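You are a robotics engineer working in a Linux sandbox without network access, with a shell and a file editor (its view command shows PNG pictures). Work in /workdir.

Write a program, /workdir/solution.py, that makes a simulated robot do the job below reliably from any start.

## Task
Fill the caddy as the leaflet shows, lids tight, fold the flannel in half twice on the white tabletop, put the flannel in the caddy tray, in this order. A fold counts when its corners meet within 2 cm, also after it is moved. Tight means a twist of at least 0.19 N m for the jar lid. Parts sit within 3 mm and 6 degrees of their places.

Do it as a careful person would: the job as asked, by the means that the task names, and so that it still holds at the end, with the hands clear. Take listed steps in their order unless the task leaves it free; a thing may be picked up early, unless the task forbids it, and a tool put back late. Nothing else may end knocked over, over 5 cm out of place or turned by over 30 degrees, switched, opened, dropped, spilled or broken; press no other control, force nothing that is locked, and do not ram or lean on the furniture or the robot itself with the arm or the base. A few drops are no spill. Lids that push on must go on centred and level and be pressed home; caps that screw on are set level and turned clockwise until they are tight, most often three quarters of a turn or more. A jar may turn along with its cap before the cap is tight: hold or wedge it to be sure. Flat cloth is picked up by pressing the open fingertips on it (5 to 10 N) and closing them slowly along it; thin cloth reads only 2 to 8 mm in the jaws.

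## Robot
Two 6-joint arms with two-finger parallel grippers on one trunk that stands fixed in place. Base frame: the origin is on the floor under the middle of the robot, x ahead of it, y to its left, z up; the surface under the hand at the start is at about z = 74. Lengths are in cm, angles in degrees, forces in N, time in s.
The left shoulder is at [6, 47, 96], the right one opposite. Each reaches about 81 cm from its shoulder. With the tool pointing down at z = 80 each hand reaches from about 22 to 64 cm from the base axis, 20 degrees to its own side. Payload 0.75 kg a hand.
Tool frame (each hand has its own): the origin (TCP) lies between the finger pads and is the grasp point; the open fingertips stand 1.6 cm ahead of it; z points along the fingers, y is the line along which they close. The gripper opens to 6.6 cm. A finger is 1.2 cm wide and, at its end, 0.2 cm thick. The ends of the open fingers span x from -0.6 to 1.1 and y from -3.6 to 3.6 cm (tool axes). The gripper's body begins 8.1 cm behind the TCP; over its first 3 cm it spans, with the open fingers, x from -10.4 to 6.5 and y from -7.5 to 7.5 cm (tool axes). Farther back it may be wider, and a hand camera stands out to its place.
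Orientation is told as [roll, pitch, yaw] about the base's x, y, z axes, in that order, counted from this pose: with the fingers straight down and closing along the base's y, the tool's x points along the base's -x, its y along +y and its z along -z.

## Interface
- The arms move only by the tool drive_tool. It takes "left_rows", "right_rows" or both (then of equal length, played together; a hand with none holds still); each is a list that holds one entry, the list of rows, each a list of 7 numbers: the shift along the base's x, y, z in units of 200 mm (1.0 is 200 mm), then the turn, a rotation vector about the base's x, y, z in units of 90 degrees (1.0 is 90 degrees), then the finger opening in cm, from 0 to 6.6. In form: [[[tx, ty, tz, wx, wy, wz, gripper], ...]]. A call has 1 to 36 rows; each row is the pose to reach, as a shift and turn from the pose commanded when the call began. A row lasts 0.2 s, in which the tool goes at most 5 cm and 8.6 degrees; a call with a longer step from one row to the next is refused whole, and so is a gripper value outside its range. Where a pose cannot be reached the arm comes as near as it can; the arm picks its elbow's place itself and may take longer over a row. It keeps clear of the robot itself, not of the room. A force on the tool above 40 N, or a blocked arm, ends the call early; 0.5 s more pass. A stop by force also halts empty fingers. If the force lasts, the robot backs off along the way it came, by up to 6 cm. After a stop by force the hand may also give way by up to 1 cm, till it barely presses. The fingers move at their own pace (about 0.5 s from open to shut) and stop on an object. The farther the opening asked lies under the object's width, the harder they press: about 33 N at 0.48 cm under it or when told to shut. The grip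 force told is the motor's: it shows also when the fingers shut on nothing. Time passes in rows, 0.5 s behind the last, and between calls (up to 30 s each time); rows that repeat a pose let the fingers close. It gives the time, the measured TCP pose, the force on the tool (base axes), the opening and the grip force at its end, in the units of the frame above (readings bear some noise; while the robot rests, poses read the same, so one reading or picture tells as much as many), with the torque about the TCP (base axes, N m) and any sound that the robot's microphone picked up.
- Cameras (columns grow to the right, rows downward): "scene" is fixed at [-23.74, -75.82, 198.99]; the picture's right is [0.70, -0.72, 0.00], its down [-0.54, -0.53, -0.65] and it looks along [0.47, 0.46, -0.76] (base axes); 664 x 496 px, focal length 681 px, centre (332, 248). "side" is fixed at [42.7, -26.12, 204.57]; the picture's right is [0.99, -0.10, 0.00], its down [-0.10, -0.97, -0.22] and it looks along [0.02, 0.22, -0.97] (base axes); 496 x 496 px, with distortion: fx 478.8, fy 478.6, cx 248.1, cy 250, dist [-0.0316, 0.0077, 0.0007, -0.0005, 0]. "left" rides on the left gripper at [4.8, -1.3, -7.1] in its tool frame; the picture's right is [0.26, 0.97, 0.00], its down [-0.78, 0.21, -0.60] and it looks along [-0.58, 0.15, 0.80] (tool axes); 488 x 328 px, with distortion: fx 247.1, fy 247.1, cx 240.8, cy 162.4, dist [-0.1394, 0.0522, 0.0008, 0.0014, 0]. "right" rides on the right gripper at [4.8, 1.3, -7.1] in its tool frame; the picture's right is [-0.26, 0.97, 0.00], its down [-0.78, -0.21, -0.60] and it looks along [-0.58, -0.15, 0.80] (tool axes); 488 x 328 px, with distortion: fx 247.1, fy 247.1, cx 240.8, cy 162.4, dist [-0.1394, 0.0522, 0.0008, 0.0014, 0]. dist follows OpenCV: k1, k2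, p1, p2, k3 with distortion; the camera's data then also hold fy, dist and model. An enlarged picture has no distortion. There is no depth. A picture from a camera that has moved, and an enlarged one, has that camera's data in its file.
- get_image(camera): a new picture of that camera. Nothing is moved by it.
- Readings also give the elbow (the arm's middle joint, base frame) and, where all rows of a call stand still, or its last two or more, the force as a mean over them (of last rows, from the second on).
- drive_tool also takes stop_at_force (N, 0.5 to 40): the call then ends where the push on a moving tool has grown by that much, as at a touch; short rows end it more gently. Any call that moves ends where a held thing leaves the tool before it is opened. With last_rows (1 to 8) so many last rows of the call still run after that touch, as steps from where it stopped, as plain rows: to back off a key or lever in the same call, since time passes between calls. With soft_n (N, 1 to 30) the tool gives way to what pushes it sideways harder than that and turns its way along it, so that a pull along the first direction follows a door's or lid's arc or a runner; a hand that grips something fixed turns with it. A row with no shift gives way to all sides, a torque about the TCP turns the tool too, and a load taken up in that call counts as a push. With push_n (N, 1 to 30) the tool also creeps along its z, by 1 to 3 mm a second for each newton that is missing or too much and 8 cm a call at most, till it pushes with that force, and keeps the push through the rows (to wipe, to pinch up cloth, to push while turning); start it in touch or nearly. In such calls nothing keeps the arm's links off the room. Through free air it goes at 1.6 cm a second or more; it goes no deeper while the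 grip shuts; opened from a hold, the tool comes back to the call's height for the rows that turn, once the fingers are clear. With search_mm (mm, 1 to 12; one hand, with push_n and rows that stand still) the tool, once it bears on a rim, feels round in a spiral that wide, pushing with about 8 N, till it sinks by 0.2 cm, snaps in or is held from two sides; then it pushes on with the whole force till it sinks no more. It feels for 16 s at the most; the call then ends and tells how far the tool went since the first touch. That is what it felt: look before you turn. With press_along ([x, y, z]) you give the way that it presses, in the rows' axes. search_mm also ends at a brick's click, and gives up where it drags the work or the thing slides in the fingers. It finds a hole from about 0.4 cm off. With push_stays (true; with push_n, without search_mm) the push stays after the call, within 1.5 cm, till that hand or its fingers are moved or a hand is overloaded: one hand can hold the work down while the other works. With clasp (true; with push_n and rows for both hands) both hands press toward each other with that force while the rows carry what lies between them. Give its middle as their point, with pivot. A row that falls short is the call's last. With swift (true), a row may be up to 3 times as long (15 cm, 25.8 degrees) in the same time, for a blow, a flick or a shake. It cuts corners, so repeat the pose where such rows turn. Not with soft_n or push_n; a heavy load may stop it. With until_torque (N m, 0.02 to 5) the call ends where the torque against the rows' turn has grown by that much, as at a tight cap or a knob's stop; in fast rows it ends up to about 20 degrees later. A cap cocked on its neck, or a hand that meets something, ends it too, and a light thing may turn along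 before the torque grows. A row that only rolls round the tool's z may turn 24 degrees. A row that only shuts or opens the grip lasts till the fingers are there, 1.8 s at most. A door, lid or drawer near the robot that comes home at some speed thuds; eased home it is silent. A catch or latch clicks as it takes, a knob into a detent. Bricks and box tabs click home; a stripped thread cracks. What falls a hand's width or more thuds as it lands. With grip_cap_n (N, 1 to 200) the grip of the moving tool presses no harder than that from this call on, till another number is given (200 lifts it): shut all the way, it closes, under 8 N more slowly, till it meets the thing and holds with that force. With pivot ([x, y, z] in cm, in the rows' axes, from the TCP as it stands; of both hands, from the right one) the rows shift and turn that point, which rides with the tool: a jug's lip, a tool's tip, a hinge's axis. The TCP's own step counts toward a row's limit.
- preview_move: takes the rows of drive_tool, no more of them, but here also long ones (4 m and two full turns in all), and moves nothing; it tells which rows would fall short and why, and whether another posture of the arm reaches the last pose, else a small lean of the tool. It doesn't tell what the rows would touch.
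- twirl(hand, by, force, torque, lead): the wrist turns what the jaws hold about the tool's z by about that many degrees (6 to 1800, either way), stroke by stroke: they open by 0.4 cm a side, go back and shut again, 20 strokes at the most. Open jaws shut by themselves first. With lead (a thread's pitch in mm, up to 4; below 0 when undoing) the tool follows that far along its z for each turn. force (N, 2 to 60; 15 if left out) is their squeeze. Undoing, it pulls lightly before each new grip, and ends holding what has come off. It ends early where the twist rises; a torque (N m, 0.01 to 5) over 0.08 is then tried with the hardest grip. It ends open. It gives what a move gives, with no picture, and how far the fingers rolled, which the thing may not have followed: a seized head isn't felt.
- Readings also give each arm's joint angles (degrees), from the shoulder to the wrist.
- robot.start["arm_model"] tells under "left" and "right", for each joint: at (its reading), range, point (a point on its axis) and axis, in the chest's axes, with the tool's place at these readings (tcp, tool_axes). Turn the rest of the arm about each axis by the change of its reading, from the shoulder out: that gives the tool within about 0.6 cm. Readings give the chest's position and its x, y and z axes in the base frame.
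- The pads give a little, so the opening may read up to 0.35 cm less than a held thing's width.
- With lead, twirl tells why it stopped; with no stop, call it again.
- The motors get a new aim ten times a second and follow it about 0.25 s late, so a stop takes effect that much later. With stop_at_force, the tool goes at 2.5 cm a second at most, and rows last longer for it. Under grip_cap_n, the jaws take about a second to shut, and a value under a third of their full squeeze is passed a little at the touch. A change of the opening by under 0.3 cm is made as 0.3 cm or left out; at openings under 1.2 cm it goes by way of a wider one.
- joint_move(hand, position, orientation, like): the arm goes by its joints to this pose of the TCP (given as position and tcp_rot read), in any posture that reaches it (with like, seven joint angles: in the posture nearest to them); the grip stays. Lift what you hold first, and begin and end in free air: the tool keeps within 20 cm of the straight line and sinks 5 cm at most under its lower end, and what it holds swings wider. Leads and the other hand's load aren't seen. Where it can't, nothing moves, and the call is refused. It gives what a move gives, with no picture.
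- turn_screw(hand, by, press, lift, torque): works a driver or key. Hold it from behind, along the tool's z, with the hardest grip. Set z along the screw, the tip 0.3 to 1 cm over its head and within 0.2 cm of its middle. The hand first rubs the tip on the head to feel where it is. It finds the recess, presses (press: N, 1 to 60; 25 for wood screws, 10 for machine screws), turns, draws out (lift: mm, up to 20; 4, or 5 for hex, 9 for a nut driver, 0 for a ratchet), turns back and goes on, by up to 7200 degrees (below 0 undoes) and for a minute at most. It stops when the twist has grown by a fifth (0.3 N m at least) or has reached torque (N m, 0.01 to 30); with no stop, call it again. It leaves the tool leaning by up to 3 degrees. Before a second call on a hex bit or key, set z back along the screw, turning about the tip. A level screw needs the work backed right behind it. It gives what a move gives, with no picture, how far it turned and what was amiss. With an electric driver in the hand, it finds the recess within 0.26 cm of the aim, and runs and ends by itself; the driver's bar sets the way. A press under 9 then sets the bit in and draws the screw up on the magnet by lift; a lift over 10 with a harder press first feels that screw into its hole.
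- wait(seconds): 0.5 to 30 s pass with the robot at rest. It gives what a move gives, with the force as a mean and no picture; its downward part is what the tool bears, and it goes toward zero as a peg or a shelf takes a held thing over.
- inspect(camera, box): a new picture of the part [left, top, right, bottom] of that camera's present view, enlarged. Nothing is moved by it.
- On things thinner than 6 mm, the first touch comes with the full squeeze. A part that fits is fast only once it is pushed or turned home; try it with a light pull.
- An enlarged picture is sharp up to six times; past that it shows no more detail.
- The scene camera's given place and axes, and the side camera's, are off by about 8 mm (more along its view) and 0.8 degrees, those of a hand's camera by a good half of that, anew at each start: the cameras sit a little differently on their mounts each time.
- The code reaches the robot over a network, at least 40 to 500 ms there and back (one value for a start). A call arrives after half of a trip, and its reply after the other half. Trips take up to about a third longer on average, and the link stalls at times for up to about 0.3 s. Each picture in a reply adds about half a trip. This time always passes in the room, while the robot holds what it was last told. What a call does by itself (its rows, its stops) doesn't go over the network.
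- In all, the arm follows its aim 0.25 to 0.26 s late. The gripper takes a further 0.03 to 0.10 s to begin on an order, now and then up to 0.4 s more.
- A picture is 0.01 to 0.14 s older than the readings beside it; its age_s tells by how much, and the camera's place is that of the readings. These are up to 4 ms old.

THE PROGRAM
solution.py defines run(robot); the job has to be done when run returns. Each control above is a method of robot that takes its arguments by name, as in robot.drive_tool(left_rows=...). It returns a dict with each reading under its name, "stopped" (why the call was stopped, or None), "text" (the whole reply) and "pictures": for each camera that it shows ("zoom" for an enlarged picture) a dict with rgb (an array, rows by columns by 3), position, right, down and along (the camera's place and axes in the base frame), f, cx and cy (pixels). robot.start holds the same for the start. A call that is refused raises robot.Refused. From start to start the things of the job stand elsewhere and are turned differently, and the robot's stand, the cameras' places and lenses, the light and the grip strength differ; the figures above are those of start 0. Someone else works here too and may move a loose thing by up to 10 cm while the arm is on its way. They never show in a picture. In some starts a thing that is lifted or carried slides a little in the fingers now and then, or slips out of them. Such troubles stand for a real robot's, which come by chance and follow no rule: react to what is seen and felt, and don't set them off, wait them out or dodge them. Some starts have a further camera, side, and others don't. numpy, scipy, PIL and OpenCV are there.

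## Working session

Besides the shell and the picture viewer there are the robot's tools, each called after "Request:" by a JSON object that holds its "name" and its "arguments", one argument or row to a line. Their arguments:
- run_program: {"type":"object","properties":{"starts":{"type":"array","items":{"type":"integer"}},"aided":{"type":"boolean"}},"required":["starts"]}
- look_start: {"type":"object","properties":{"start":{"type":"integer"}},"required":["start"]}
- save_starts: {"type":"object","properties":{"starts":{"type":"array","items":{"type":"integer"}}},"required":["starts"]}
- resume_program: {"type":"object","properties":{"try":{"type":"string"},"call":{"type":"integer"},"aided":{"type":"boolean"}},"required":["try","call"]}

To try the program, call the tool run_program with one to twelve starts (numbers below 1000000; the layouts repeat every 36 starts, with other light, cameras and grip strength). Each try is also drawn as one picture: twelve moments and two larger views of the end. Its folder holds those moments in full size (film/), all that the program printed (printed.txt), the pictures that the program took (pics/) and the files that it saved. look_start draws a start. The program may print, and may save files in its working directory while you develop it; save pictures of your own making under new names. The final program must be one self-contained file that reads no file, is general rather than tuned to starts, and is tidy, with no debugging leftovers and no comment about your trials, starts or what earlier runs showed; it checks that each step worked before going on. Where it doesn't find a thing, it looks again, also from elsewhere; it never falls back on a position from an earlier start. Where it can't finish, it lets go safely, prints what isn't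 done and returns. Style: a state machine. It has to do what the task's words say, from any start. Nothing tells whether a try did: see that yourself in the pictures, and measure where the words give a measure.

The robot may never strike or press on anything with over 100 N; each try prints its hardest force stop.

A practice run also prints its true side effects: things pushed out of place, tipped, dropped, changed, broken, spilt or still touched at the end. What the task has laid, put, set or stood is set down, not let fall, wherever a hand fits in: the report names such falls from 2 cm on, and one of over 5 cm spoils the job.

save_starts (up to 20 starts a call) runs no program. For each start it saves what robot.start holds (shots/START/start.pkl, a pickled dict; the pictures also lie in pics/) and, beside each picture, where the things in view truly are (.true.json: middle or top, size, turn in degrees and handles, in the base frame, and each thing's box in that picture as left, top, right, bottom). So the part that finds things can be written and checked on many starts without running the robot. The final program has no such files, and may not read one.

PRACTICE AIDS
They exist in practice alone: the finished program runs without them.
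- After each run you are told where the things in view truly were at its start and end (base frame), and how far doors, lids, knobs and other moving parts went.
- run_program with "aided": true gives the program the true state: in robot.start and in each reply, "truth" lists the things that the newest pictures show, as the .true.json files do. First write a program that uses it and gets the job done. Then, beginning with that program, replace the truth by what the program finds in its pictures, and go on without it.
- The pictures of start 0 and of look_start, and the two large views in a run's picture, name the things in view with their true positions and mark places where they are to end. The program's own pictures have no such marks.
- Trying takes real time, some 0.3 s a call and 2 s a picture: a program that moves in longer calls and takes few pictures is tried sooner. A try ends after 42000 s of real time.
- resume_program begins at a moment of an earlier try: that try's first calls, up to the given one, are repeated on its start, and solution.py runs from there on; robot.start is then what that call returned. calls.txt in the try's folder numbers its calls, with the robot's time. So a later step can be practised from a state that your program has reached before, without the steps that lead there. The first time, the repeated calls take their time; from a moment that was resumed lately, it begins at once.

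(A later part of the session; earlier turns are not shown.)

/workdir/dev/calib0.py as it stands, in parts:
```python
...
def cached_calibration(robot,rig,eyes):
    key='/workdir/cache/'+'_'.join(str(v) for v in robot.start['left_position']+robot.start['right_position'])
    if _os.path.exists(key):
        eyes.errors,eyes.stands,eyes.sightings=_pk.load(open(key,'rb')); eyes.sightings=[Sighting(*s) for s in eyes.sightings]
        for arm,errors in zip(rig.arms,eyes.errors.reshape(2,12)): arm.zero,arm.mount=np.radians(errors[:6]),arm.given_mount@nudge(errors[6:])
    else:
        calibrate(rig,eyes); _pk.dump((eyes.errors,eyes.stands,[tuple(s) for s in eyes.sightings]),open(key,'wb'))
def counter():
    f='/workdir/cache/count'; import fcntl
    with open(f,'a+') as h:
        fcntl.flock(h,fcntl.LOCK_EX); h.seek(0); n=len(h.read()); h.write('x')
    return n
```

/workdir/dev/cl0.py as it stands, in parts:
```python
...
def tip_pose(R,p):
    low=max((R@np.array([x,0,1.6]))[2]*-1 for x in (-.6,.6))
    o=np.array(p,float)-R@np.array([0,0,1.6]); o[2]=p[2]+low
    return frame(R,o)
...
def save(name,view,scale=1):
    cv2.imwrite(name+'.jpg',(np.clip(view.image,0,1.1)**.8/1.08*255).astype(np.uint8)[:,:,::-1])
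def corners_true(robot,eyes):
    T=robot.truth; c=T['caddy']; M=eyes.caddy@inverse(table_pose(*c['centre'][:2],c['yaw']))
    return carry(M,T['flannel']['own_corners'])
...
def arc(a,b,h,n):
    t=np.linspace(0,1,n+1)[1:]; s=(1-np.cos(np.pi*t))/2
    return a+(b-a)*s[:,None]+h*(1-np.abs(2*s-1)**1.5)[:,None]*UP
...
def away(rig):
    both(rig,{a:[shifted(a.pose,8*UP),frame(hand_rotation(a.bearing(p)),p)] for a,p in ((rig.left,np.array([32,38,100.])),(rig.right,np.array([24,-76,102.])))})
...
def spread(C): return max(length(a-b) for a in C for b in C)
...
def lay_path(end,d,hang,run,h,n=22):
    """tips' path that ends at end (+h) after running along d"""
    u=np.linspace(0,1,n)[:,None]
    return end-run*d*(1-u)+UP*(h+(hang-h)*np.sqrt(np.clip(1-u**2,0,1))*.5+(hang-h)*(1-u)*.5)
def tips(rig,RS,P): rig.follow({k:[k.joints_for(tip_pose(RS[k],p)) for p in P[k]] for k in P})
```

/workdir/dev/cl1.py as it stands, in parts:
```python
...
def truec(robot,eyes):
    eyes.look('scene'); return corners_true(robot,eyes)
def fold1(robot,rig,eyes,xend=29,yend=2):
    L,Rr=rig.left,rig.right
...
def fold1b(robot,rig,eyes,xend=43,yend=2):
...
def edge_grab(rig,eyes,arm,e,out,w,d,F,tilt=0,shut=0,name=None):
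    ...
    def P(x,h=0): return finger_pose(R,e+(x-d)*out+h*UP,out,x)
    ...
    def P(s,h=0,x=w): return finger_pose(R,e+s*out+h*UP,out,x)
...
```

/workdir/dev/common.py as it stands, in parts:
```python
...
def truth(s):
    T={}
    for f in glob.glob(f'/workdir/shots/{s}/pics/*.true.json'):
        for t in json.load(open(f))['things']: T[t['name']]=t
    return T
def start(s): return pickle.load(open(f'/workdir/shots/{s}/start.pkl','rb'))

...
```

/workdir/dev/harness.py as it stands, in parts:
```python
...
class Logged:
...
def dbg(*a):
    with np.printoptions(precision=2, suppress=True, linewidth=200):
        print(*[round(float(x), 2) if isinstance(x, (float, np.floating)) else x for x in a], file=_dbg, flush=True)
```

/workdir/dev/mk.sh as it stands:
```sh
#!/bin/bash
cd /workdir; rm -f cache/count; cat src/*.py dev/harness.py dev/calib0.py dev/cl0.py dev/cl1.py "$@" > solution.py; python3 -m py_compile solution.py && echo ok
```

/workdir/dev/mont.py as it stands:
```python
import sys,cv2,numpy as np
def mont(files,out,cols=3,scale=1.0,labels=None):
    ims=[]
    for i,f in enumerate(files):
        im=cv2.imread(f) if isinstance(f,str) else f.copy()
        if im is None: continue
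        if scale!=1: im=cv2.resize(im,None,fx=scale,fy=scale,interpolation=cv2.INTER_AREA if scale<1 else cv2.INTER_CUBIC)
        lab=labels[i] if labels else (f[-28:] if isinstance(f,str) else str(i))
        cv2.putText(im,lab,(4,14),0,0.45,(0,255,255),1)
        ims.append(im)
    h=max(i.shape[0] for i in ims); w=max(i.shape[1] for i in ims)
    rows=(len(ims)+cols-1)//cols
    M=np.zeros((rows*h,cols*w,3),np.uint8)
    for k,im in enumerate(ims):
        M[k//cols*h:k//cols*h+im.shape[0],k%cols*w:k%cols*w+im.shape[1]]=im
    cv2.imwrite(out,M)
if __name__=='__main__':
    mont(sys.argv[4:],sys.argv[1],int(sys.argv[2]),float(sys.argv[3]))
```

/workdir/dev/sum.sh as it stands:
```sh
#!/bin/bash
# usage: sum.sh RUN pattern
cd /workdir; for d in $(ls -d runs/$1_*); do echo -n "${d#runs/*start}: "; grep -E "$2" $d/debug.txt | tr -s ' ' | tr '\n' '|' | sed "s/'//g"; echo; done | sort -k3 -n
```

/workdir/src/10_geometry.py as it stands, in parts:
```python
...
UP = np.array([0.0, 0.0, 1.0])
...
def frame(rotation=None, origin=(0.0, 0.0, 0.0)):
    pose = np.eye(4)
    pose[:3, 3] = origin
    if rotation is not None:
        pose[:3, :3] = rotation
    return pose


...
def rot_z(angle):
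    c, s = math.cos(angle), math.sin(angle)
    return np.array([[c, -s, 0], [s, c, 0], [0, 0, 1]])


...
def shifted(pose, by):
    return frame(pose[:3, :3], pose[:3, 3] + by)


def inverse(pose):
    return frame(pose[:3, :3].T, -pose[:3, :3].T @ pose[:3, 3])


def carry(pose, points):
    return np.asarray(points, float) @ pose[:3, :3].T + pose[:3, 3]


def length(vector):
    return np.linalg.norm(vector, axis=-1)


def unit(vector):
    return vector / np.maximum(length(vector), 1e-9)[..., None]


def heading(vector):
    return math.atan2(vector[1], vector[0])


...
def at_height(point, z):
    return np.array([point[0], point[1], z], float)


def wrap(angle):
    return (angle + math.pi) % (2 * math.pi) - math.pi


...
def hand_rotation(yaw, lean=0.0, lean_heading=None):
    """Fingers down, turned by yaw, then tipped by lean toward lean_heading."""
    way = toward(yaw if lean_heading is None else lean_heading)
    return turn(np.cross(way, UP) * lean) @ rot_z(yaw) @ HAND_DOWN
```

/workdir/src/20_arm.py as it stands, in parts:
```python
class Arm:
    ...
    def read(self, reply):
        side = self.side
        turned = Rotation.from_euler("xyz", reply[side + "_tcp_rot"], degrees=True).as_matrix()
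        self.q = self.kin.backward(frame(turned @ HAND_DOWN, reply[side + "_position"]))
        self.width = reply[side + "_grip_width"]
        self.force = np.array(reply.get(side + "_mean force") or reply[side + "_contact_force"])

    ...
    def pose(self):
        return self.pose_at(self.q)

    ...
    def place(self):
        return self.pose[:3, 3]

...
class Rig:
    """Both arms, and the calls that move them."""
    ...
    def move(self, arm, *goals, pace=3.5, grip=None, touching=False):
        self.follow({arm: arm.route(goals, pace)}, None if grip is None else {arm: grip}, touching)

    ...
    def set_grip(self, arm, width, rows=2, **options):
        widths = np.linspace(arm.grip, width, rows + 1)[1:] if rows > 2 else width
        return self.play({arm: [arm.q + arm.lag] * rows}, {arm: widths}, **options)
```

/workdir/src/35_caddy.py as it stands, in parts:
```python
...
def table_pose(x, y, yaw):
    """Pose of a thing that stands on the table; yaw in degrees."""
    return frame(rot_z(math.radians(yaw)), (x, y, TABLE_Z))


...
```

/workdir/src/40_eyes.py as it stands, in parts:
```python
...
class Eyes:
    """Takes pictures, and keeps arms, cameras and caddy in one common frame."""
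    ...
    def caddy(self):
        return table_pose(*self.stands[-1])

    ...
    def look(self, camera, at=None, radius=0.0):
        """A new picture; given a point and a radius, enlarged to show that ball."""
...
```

View /workdir/view/a.png

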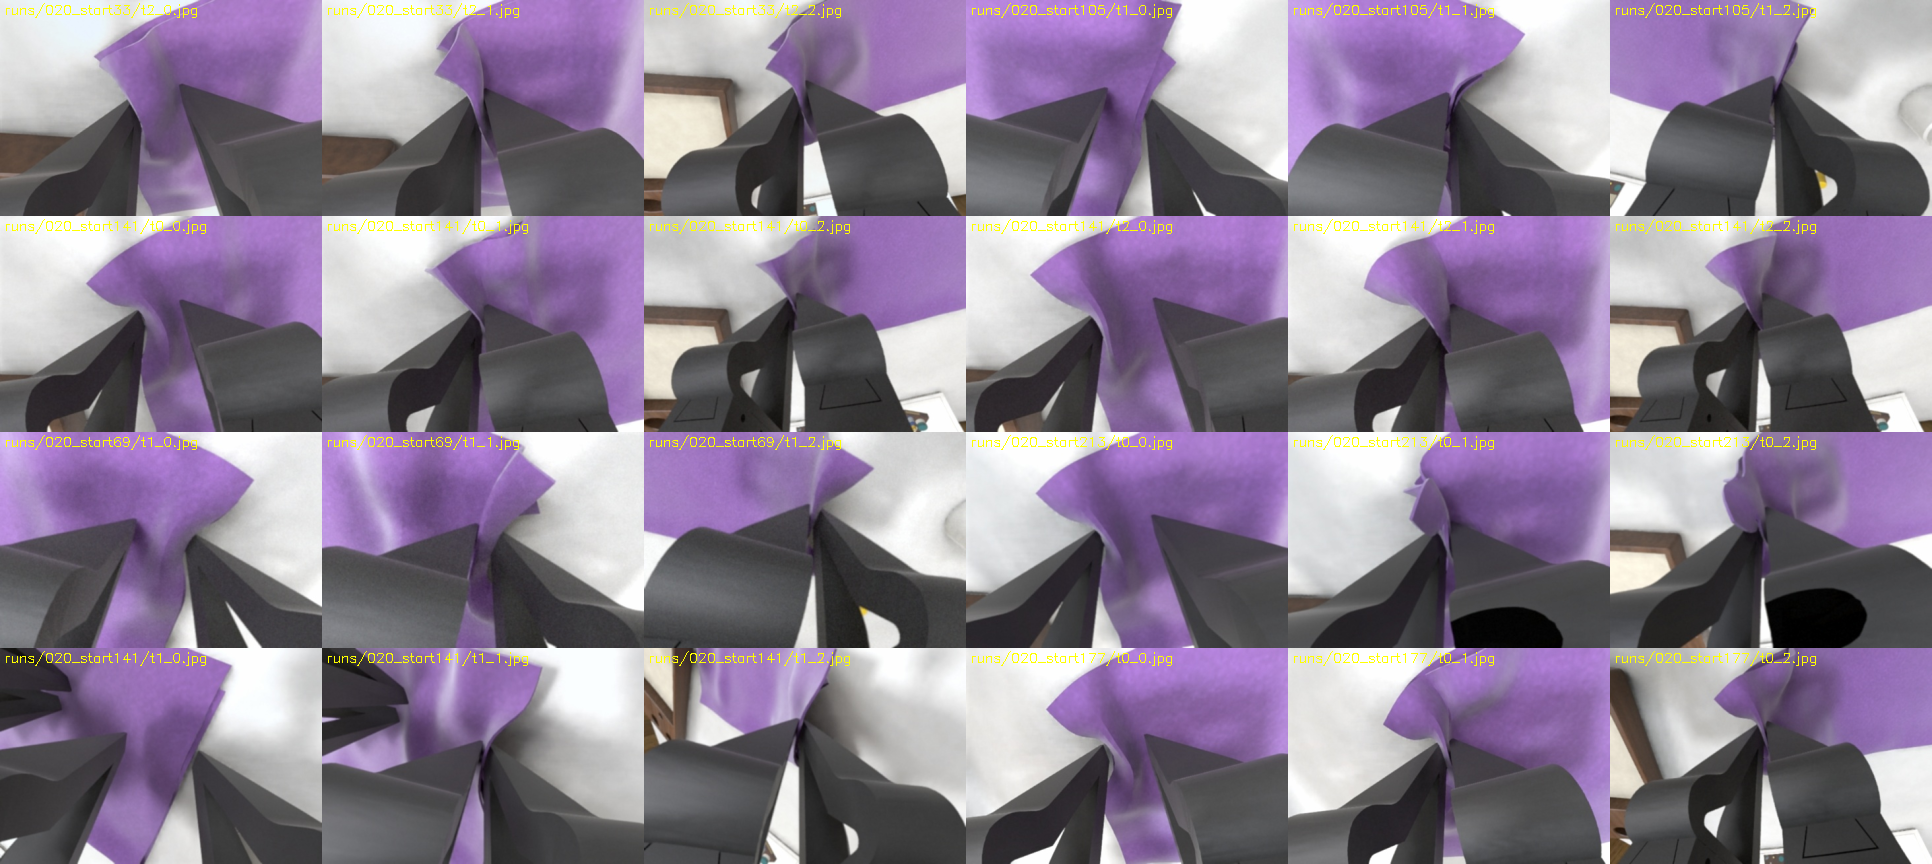

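```bash
cd /workdir && cat >> dev/cl1.py <<'E'
def tip(arm): return carry(arm.pose,[0,0,1.6])
def fold2(robot,rig,eyes,C,side=4.5,w=4.8,tilt=4,rel='a',k=0.0,h=1.1):
    L=rig.left; out=unit(at_height(C[0]+C[3]-C[1]-C[2],0)); fw=np.cross(out,UP)
    c=C[[0,3]]; e=c.mean(0)+side*fw; e=e+out*(max(c@out)-e@out)
    log=edge_grab(rig,eyes,L,e,out,w,w-.7,9,tilt); a=tip(L); R=L.pose[:3,:3]
    D=truec(robot,eyes); hem=29.7-(a-D[[1,2]].mean(0))@out
    def target(D): return at_height(D[[1,2]].mean(0)+side*fw+(hem+k)*out,74+h)
    b=target(D); span=length((b-a)[:2]); P=arc(a,b+2.5*UP+1.5*out,.42*span,20)
    R=hand_rotation(heading(fw),math.radians(8),heading(-out))
    tips(rig,{L:R},{L:P[:7]}); E=truec(robot,eyes); lifted=E[[0,3],2]-74
    tips(rig,{L:R},{L:P[7:]}); E=truec(robot,eyes); b=target(E); save('s0',eyes.look('scene',b+5*out,12))
    if rel=='c': R=hand_rotation(heading(fw),math.radians(15),heading(out))
    rig.move(L,tip_pose(R,b),pace=1.2)
    rig.set_grip(L,4.0,4)
    if rel=='b': rig.move(L,tip_pose(R,b-(hem+3)*out+.1*UP),pace=1.2)
    rig.move(L,shifted(L.pose,4*UP-1*out),pace=1.5); away(rig)
    F=truec(robot,eyes); save('s1',eyes.look('scene',b+4*out+2*fw,12))
    dbg('FOLD2',*log,'hem',hem,'lift',lifted,'slid',(E-D)[1,:2],(F-E)[1,:2],'gap',(F[[2,0,3]]-F[1])[:,:2].ravel(),'z',F[:,2]-74,'SPREAD',spread(F))
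    return F,out,fw
def carry_in(robot,rig,eyes,C,out,fw,side=4,w=5.6,tilt=8,F=9):
    A=rig.right; e=C.mean(0)+side*fw; e=e+out*(min(C@out)-e@out)
    log=edge_grab(rig,eyes,A,e,-out,w,w-.7,F,tilt,name='c'); a=tip(A); p0=A.pose
    mid=C.mean(0)+7.4*(out+fw); D=truec(robot,eyes)
    rig.move(A,shifted(p0,6*UP+1*out),shifted(p0,20*UP+6*out),pace=1.5); D=truec(robot,eyes); hang=D[:,2]-tip(A)[2]; save('c2',eyes.look('scene',tip(A)-7*UP,13))
    T=robot.truth['caddy']; cad=table_pose(*T['centre'][:2],T['yaw']); tray=carry(cad,[0,4.6,.95]); d=cad[:3,1]
    rot=rot_z(wrap(heading(d)-heading(-out))); off=rot@at_height(e+3.2*out-mid,0); end=tray+off+1.3*UP
    R=rot@hand_rotation(heading(fw)); P=lay_path(end,unit(off),12,14,0)
    rig.move(A,frame(R,at_height(P[0],A.place[2])),pace=2.5); rig.move(A,tip_pose(R,P[0]),pace=1.5); tips(rig,{A:R},{A:P}); save('c3',eyes.look('scene',tray,14))
    rig.set_grip(A,3.0,4); rig.move(A,shifted(A.pose,5*UP),pace=1.5); away(rig); rig.move(A,frame(hand_rotation(1.2),(30,10,100)))
    eyes.look('scene'); save('c4',eyes.look('scene',tray,14)); G=np.array(robot.truth['flannel']['own_corners']); T=robot.truth['caddy']; cad=table_pose(*T['centre'][:2],T['yaw'])
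    dbg('CARRY',*log,'hang',hang,'corner',carry(inverse(cad),G.mean(0))-[0,4.6,0],'mid',carry(inverse(cad),robot.truth['flannel']['centre'])-[0,4.6,0],'SPREAD',spread(G))
E
cat > dev/exp14.py <<'E'
VAR=[(dict(side=s,rel=r),dict(tilt=t,w=w)) for s,(r,t,w) in __import__('itertools').product((4.5,6.5),(('a',6,5.6),('b',9,5.6),('c',9,6.4)))]
def run(robot):
    robot=Logged(robot); n=counter(); V=VAR[n%6]
    rig=Rig(robot); eyes=Eyes(rig); cached_calibration(robot,rig,eyes); dbg('VAR',n,V)
    C=fold1b(robot,rig,eyes,43,5)
    C,out,fw=fold2(robot,rig,eyes,C,**V[0])
    carry_in(robot,rig,eyes,C,out,fw,**V[1])
E
python3 - <<'E'
s=open('/workdir/dev/cl1.py').read()
s=s.replace("    eyes.look('scene'); return corners_true(robot,eyes)\ndef fold1(","""    eyes.look('scene'); T=robot.truth
    if not hasattr(eyes,'M'):
        c=[t for t in robot.start['truth'] if t['name']=='caddy'][0]; eyes.M=eyes.caddy@inverse(table_pose(*c['centre'][:2],c['yaw']))
    return carry(eyes.M,T['flannel']['own_corners'])
def fold1(""")
s=s.replace("T=robot.truth['caddy']; cad=table_pose(*T['centre'][:2],T['yaw']); tray","T=robot.truth['caddy']; cad=eyes.M@table_pose(*T['centre'][:2],T['yaw']); tray")
open('/workdir/dev/cl1.py','w').write(s)
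E
dev/mk.sh dev/exp14.py
```

```text
ok
```

Request:
{"name": "run_program", "arguments": {
  "starts": [33,69,105,141,177,213],
  "aided": true
}}

```text
start 33: the program ran to its end; ended at 128 s after 59 calls; force stops 0; side effects: none; picture: runs/021_start33/film.png
truly, at the start (base frame, cm): caddy middle [46.9, -31.0, 75.5], turned 70.0 degrees; soaking jar middle [32.6, 28.0, 76.8], turned -9.0 degrees; ring sieve middle [32.9, 40.0, 76.3], turned 20.0 degrees; silver wash bottle middle [48.6, 54.4, 78.5], turned 135.0 degrees; eye loupe middle [44.2, 34.2, 76.2], turned -122.0 degrees; ring brush middle [26.3, 32.2, 78.5], turned -59.0 degrees; jar lid middle [54.0, 41.6, 74.7], turned 42.0 degrees; bottle cap middle [50.0, 23.3, 75.0], turned -127.0 degrees; flannel middle [47.0, 6.3, 74.2], its own corners [[30.8, 19.1, 74.1], [33.7, -9.3, 74.3], [63.2, -6.6, 74.1], [60.5, 21.9, 74.1]], 97% lying open; white tabletop top [56.2, 7.5, 74.0], turned -90.0 degrees; caddy tray top [42.6, -29.5, 74.8], turned 70.0 degrees
truly, at the end (base frame, cm): caddy middle [46.9, -31.0, 75.5], turned 70.0 degrees; soaking jar middle [32.6, 28.0, 76.8], turned -9.0 degrees; ring sieve middle [32.9, 40.0, 76.3], turned 20.0 degrees; silver wash bottle middle [48.6, 54.4, 78.5], turned 135.0 degrees; eye loupe middle [44.2, 34.2, 76.2], turned -122.0 degrees; ring brush middle [26.3, 32.2, 78.5], turned -59.0 degrees; jar lid middle [54.0, 41.6, 74.7], turned 42.0 degrees; bottle cap middle [50.0, 23.3, 75.0], turned -127.0 degrees; flannel middle [40.7, -27.7, 75.5], its own corners [[37.4, -18.4, 77.0], [36.7, -18.4, 76.4], [36.5, -19.0, 74.9], [37.7, -19.4, 77.4]], 24% lying open; white tabletop top [56.2, 7.5, 74.0], turned -90.0 degrees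; caddy tray top [42.6, -29.5, 74.8], turned 70.0 degrees

start 69: the program ran to its end; ended at 125 s after 60 calls; force stops 0; side effects: none; picture: runs/021_start69/film.png
truly, at the start (base frame, cm): caddy middle [46.9, -31.1, 75.5], turned 70.0 degrees; soaking jar middle [32.6, 27.9, 76.8], turned -9.0 degrees; ring sieve middle [32.9, 40.0, 76.3], turned 20.0 degrees; silver wash bottle middle [48.6, 54.3, 78.5], turned 135.0 degrees; eye loupe middle [44.2, 34.2, 76.2], turned -122.0 degrees; ring brush middle [26.3, 32.2, 78.5], turned -59.0 degrees; jar lid middle [54.0, 41.6, 74.7], turned 42.0 degrees; bottle cap middle [50.0, 23.3, 75.0], turned -127.0 degrees; flannel middle [47.0, 6.3, 74.2], its own corners [[30.8, 19.1, 74.1], [33.6, -9.3, 74.3], [63.2, -6.6, 74.1], [60.5, 21.9, 74.1]], 97% lying open; white tabletop top [56.2, 7.5, 74.0], turned -90.0 degrees; caddy tray top [42.6, -29.5, 74.8], turned 70.0 degrees
truly, at the end (base frame, cm): caddy middle [46.9, -31.1, 75.5], turned 70.0 degrees; soaking jar middle [32.6, 27.9, 76.8], turned -9.0 degrees; ring sieve middle [32.9, 40.0, 76.3], turned 20.0 degrees; silver wash bottle middle [48.6, 54.3, 78.5], turned 135.0 degrees; eye loupe middle [44.2, 34.2, 76.2], turned -122.0 degrees; ring brush middle [26.3, 32.2, 78.5], turned -59.0 degrees; jar lid middle [54.0, 41.6, 74.7], turned 42.0 degrees; bottle cap middle [50.0, 23.3, 75.0], turned -127.0 degrees; flannel middle [42.1, -29.6, 75.5], its own corners [[39.8, -20.0, 75.6], [38.9, -19.9, 75.8], [38.4, -20.6, 74.9], [40.6, -21.0, 77.2]], 26% lying open; white tabletop top [56.2, 7.5, 74.0], turned -90.0 degrees; caddy tray top [42.6, -29.5, 74.8], turned 70.0 degrees

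start 105: the program ran to its end; ended at 121 s after 58 calls; force stops 0; side effects: none; picture: runs/021_start105/film.png
truly, at the start (base frame, cm): caddy middle [46.9, -31.1, 75.5], turned 70.0 degrees; soaking jar middle [32.6, 27.9, 76.8], turned -9.0 degrees; ring sieve middle [32.9, 40.0, 76.3], turned 20.0 degrees; silver wash bottle middle [48.6, 54.3, 78.5], turned 135.0 degrees; eye loupe middle [44.2, 34.2, 76.2], turned -122.0 degrees; ring brush middle [26.3, 32.2, 78.5], turned -59.0 degrees; jar lid middle [54.0, 41.6, 74.7], turned 42.0 degrees; bottle cap middle [50.0, 23.3, 75.0], turned -127.0 degrees; flannel middle [47.0, 6.3, 74.2], its own corners [[30.8, 19.1, 74.1], [33.6, -9.3, 74.3], [63.2, -6.6, 74.1], [60.5, 21.9, 74.1]], 97% lying open; white tabletop top [56.2, 7.5, 74.0], turned -90.0 degrees; caddy tray top [42.6, -29.5, 74.8], turned 70.0 degrees
truly, at the end (base frame, cm): caddy middle [46.9, -31.1, 75.5], turned 70.0 degrees; soaking jar middle [32.6, 27.9, 76.8], turned -9.0 degrees; ring sieve middle [32.9, 40.0, 76.3], turned 20.0 degrees; silver wash bottle middle [48.6, 54.3, 78.5], turned 135.0 degrees; eye loupe middle [44.2, 34.2, 76.2], turned -122.0 degrees; ring brush middle [26.3, 32.2, 78.5], turned -59.0 degrees; jar lid middle [54.0, 41.6, 74.7], turned 42.0 degrees; bottle cap middle [50.0, 23.3, 75.0], turned -127.0 degrees; flannel middle [42.3, -29.3, 75.9], its own corners [[39.4, -19.7, 77.6], [37.7, -19.8, 77.1], [37.6, -20.0, 75.3], [52.4, -27.1, 75.4]], 26% lying open; white tabletop top [56.2, 7.5, 74.0], turned -90.0 degrees; caddy tray top [42.6, -29.5, 74.8], turned 70.0 degrees

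start 141: the program ran to its end; ended at 140 s after 60 calls; force stops 1, the hardest at 40 N; side effects: none; picture: runs/021_start141/film.png
truly, at the start (base frame, cm): caddy middle [46.9, -31.1, 75.5], turned 70.0 degrees; soaking jar middle [32.6, 27.9, 76.8], turned -9.0 degrees; ring sieve middle [32.9, 40.0, 76.3], turned 20.0 degrees; silver wash bottle middle [48.6, 54.3, 78.5], turned 135.0 degrees; eye loupe middle [44.2, 34.2, 76.2], turned -122.0 degrees; ring brush middle [26.3, 32.2, 78.5], turned -59.0 degrees; jar lid middle [54.0, 41.6, 74.7], turned 42.0 degrees; bottle cap middle [50.0, 23.3, 75.0], turned -127.0 degrees; flannel middle [47.0, 6.3, 74.2], its own corners [[30.8, 19.1, 74.1], [33.6, -9.3, 74.3], [63.2, -6.6, 74.1], [60.5, 21.9, 74.1]], 97% lying open; white tabletop top [56.2, 7.5, 74.0], turned -90.0 degrees; caddy tray top [42.6, -29.5, 74.8], turned 70.0 degrees
truly, at the end (base frame, cm): caddy middle [46.9, -31.1, 75.5], turned 70.0 degrees; soaking jar middle [32.6, 27.9, 76.8], turned -9.0 degrees; ring sieve middle [32.9, 40.0, 76.3], turned 20.0 degrees; silver wash bottle middle [48.6, 54.3, 78.5], turned 135.0 degrees; eye loupe middle [44.2, 34.2, 76.2], turned -122.0 degrees; ring brush middle [26.3, 32.2, 78.5], turned -59.0 degrees; jar lid middle [54.0, 41.6, 74.7], turned 42.0 degrees; bottle cap middle [50.0, 23.3, 75.0], turned -127.0 degrees; flannel middle [40.7, -27.7, 75.6], its own corners [[37.1, -18.7, 75.4], [37.3, -17.8, 74.9], [36.8, -18.7, 74.9], [38.5, -21.2, 77.6]], 25% lying open; white tabletop top [56.2, 7.5, 74.0], turned -90.0 degrees; caddy tray top [42.6, -29.5, 74.8], turned 70.0 degrees

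start 177: the program ran to its end; ended at 127 s after 59 calls; force stops 0; side effects: none; picture: runs/021_start177/film.png
truly, at the start (base frame, cm): caddy middle [46.9, -31.1, 75.5], turned 70.0 degrees; soaking jar middle [32.6, 27.9, 76.8], turned -9.0 degrees; ring sieve middle [32.9, 40.0, 76.3], turned 20.0 degrees; silver wash bottle middle [48.6, 54.3, 78.5], turned 135.0 degrees; eye loupe middle [44.2, 34.2, 76.2], turned -122.0 degrees; ring brush middle [26.3, 32.2, 78.5], turned -59.0 degrees; jar lid middle [54.0, 41.6, 74.7], turned 42.0 degrees; bottle cap middle [50.0, 23.3, 75.0], turned -127.0 degrees; flannel middle [47.0, 6.3, 74.2], its own corners [[30.8, 19.1, 74.1], [33.6, -9.3, 74.3], [63.2, -6.6, 74.1], [60.5, 21.9, 74.1]], 97% lying open; white tabletop top [56.2, 7.5, 74.0], turned -90.0 degrees; caddy tray top [42.6, -29.5, 74.8], turned 70.0 degrees
truly, at the end (base frame, cm): caddy middle [46.9, -31.1, 75.5], turned 70.0 degrees; soaking jar middle [32.6, 27.9, 76.8], turned -9.0 degrees; ring sieve middle [32.9, 40.0, 76.3], turned 20.0 degrees; silver wash bottle middle [48.6, 54.3, 78.5], turned 135.0 degrees; eye loupe middle [44.2, 34.2, 76.2], turned -122.0 degrees; ring brush middle [26.3, 32.2, 78.5], turned -59.0 degrees; jar lid middle [54.0, 41.6, 74.7], turned 42.0 degrees; bottle cap middle [50.0, 23.3, 75.0], turned -127.0 degrees; flannel middle [41.6, -29.9, 75.8], its own corners [[38.8, -18.7, 75.7], [39.6, -18.9, 75.1], [39.1, -19.8, 74.9], [52.7, -28.8, 76.1]], 27% lying open; white tabletop top [56.2, 7.5, 74.0], turned -90.0 degrees; caddy tray top [42.6, -29.5, 74.8], turned 70.0 degrees

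start 213: the program ran to its end; ended at 134 s after 59 calls; force stops 0; side effects: none; picture: runs/021_start213/film.png
truly, at the start (base frame, cm): caddy middle [46.9, -31.0, 75.5], turned 70.0 degrees; soaking jar middle [32.6, 28.0, 76.8], turned -9.0 degrees; ring sieve middle [32.9, 40.0, 76.3], turned 20.0 degrees; silver wash bottle middle [48.6, 54.4, 78.5], turned 135.0 degrees; eye loupe middle [44.2, 34.2, 76.2], turned -122.0 degrees; ring brush middle [26.3, 32.2, 78.5], turned -59.0 degrees; jar lid middle [54.0, 41.6, 74.7], turned 42.0 degrees; bottle cap middle [50.0, 23.3, 75.0], turned -127.0 degrees; flannel middle [47.0, 6.3, 74.2], its own corners [[30.8, 19.1, 74.1], [33.7, -9.3, 74.3], [63.2, -6.6, 74.1], [60.5, 21.9, 74.1]], 97% lying open; white tabletop top [56.2, 7.5, 74.0], turned -90.0 degrees; caddy tray top [42.6, -29.5, 74.8], turned 70.0 degrees
truly, at the end (base frame, cm): caddy middle [46.9, -31.0, 75.5], turned 70.0 degrees; soaking jar middle [32.6, 28.0, 76.8], turned -9.0 degrees; ring sieve middle [32.9, 40.0, 76.3], turned 20.0 degrees; silver wash bottle middle [48.6, 54.4, 78.5], turned 135.0 degrees; eye loupe middle [44.2, 34.2, 76.2], turned -122.0 degrees; ring brush middle [26.3, 32.2, 78.5], turned -59.0 degrees; jar lid middle [54.0, 41.6, 74.7], turned 42.0 degrees; bottle cap middle [50.0, 23.3, 75.0], turned -127.0 degrees; flannel middle [42.1, -28.6, 75.6], its own corners [[38.3, -20.5, 77.0], [38.1, -20.5, 76.5], [35.2, -22.5, 76.6], [39.2, -20.5, 77.2]], 25% lying open; white tabletop top [56.2, 7.5, 74.0], turned -90.0 degrees; caddy tray top [42.6, -29.5, 74.8], turned 70.0 degrees
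```

```bash
cd /workdir && dev/sum.sh 021 'VAR|GAP|FOLD|CARRY|STOP'; python3 dev/mont.py view/a.png 6 0.6 $(for s in 33 69 105 141 177 213; do for k in s0 s1 c1 c2 c3 c4; do echo runs/021_start${s}/$k.jpg; done; done)
```

```text
105: VAR 0 ({side: 4.5, rel: a}, {tilt: 6, w: 5.6})|GAP1 [0.5 0.2] [ 0.2 -0. ]|FOLD2 2.41 0.28 hem 4.25 lift [9.2 7.6] slid [0. 0.] [ 0.3 -0.6] gap [ 0.2 -0. 1.11 0.79 1.84 5.09] z [2.4 0.5 0.1 2.5] SPREAD 5.86|CARRY 2.80 0.42 hang [ 2.75 2.75 1.45 -17.35] corner [7.13 3.45 2.35] mid [0.12 0.34 1.9 ] SPREAD 16.5|
213: VAR 1 ({side: 4.5, rel: b}, {tilt: 9, w: 5.6})|GAP1 [ 0.5 -0. ] [ 0.7 -0.11]|FOLD2 2.35 0.43 hem 4.35 lift [8.6 8. ] slid [0. 0.] [0. 0.1] gap [ 0.7 -0.11 0.11 0.9 0.21 1.7 ] z [1.3 0.4 0.1 1.4] SPREAD 2.28|CARRY 2.83 0.43 hang [2.3 1.6 1.1 2.5] corner [6.25 7.47 2.83] mid [0.61 0.73 1.6 ] SPREAD 4.51|
177: VAR 2 ({side: 4.5, rel: c}, {tilt: 9, w: 6.4})|GAP1 [0.8 0.29] [0.5 0.1]|FOLD2 2.18 0.34 hem 4.33 lift [10.2 8.6] slid [0. 0.] [-0. -0.1] gap [0.5 0.1 1.9 0.38 0.56 6.7 ] z [2.7 0.4 0.1 2.1] SPREAD 6.93|CARRY stop 2.98 0.38 hang [ 2. 0.7 0.3 -19.4] corner [7.49 2.75 1.45] mid [-0.69 0.79 1.8 ] SPREAD 17.19|
33: VAR 3 ({side: 6.5, rel: a}, {tilt: 6, w: 5.6})|GAP1 [0.4 0.2] [ 0.4 -0. ]|FOLD2 2.44 0.45 hem 4.43 lift [7.8 6.9] slid [-0. -0.1] [0. 0.] gap [ 0.4 -0. 0. 0.7 0.92 2.99] z [0.9 0.5 0.1 3.4] SPREAD 4.49|CARRY stop 2.72 0.69 hang [ 3.19 0.59 -0.31 3.79] corner [8.1 8.81 2.43] mid [0.98 2.35 1.5 ] SPREAD 2.8|
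69: VAR 4 ({side: 6.5, rel: b}, {tilt: 9, w: 5.6})|GAP1 [ 0.5 -0. ] [ 0.6 -0. ]|FOLD2 2.39 0.30 hem 4.52 lift [7.4 5.4] slid [-0. -0.1] [0. 0.1] gap [ 0.6 -0. 0.21 1.3 0.22 2.8 ] z [0.5 0.4 0.1 0.8] SPREAD 2.91|CARRY stop 2.62 0.47 hang [0.9 0.2 0.5 0.6] corner [7.52 6.09 1.88] mid [-0.23 0.42 1.5 ] SPREAD 3.21|
141: VAR 5 ({side: 6.5, rel: c}, {tilt: 9, w: 6.4})|GAP1 [0.6 0.19] [ 0.7 -0.11]|FOLD2 2.18 0.35 hem 4.37 lift [9.2 5.4] slid [0. 0.] [0. 0.] gap [ 0.6 -0.01 0.9 0.09 2.22 2.08] z [0.6 0.3 0.1 0.6] SPREAD 3.06|CARRY stop 3.19 0.62 hang [ 2.05 1.35 -0.15 3.35] corner [8.04 8.41 1.7 ] mid [1.07 2.39 1.6 ] SPREAD 4.5|
```

View /workdir/view/a.png

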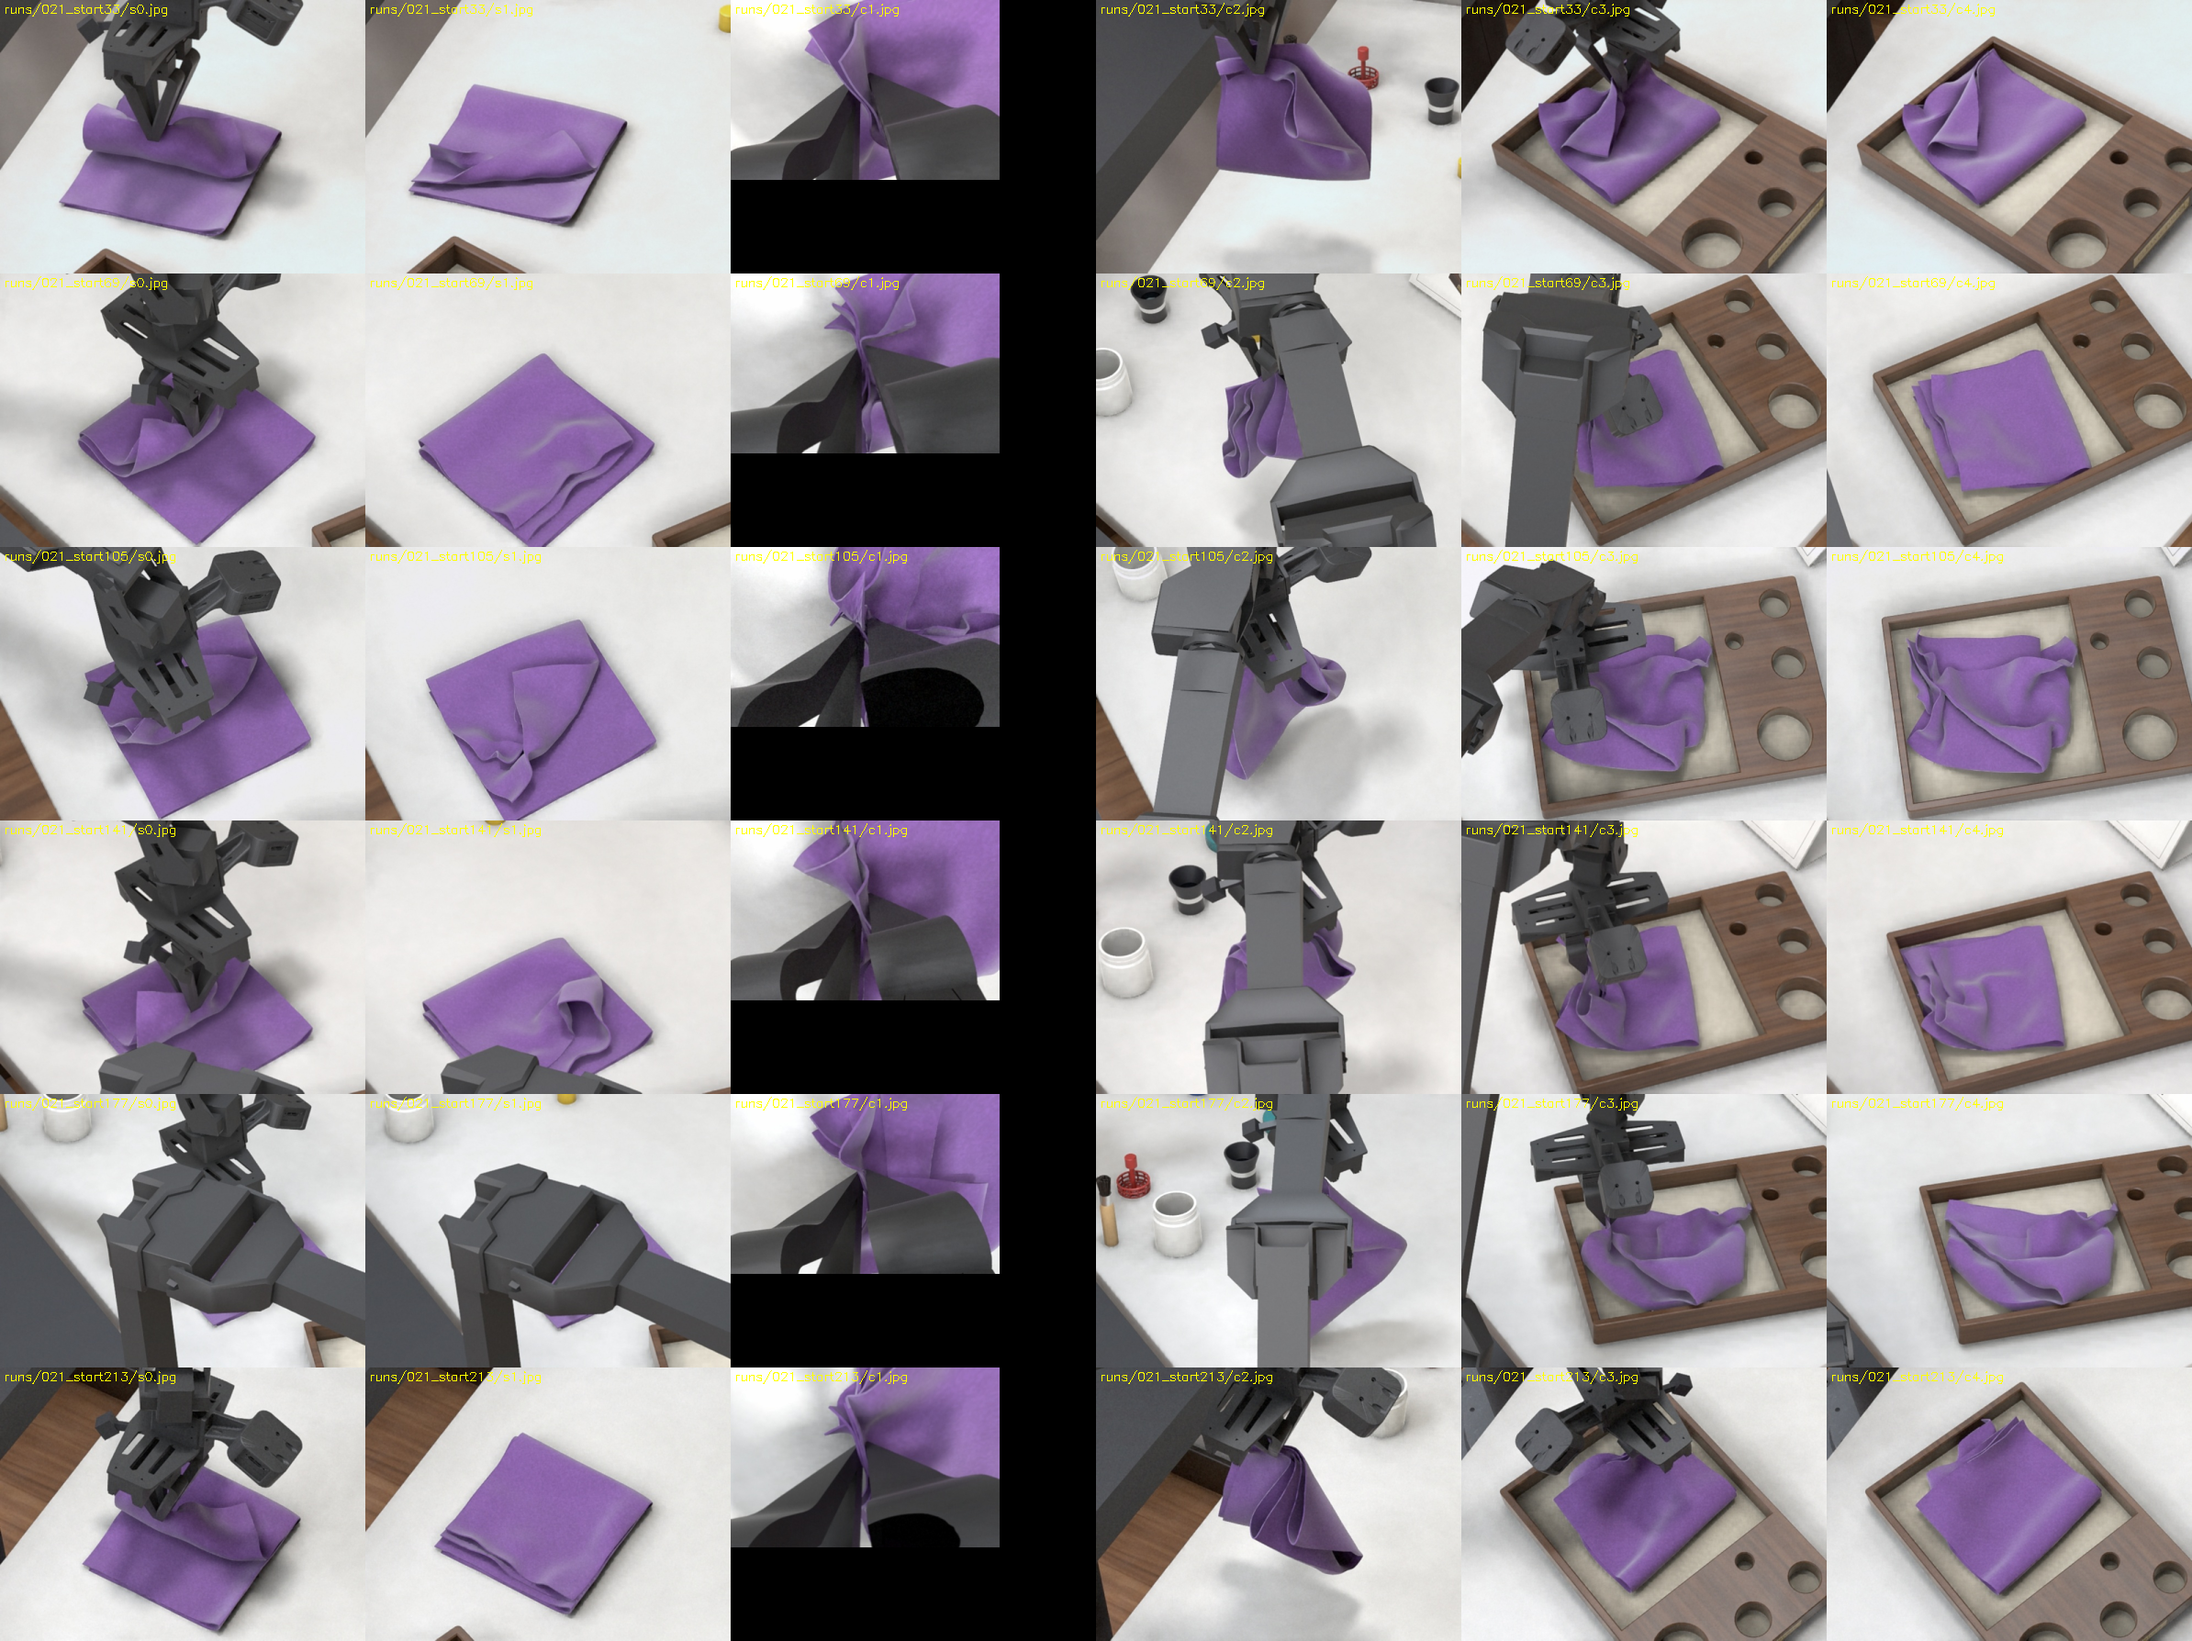

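```bash
cd /workdir
cat >> dev/cl1.py <<'E'
def square(robot,eyes):
    C=truec(robot,eyes); T=robot.truth['flannel']; O=carry(eyes.M,T['corners']); m=at_height(O.mean(0),74)
    c=O[length(O-C.mean(0)).argmin()]; u=unit(at_height(m-c,0))
    return C,O,m,rot_z(math.pi/4)@u,rot_z(-math.pi/4)@u
def report(C,out,fw): return np.round(np.stack([(C-C[1])@fw,(C-C[1])@out,C[:,2]-74])[:,[2,0,3]],1).tolist()
def carry_test(robot,rig,eyes,kind,name,w=5.2,tilt=8):
    A=rig.left; C,O,m,out,fw=square(robot,eyes)
    d,side={'b':(out,-2.0*fw),'B':(out,2.0*fw),'c':(fw,-2*out),'e':(unit(out+fw),0*out)}[kind]
    e=m+side; e=e+d*(max(O@d)-e@d)
    log=edge_grab(rig,eyes,A,e,d,w,w-.7,9,tilt,name=name+'g'); a=tip(A); p0=A.pose; H=20 if kind=='e' else 15
    rig.move(A,shifted(p0,6*UP-1*d),shifted(p0,H*UP-6*d),pace=1.5); save(name+'h',eyes.look('scene',tip(A)-7*UP,13))
    off=at_height(a-m,0); end=np.array([37,9,75.2])+off; R=p0[:3,:3]
    P=lay_path(end,unit(off),H-3,H-1,0)
    rig.move(A,tip_pose(R,P[0]+2*UP),pace=1.5); tips(rig,{A:R},{A:P})
    rig.set_grip(A,3.5,4); rig.move(A,shifted(A.pose,5*UP),pace=1.5); away(rig)
    G,O,m,out,fw=square(robot,eyes); save(name+'z',eyes.look('scene',m,13))
    dbg('CARRY',kind,*log,report(G,out,fw),'SPREAD',spread(G))
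E
cat > dev/exp15.py <<'E'
VAR=[(dict(side=s,rel='b',w=w,k=-1.2),o) for (s,w),o in zip(__import__('itertools').product((4.0,5.2),(4.0,4.8,5.5)),('bec','ebB','cBe','Bce','ecb','bBe'))]
def run(robot):
    robot=Logged(robot); n=counter(); V=VAR[n%6]
    rig=Rig(robot); eyes=Eyes(rig); cached_calibration(robot,rig,eyes); dbg('VAR',n,V)
    C=fold1b(robot,rig,eyes,43,5)
    C,out,fw=fold2(robot,rig,eyes,C,**V[0])
    for k,kind in enumerate(V[1]): carry_test(robot,rig,eyes,kind,'c%d'%k)
E
dev/mk.sh dev/exp15.py
```

```text
ok
```

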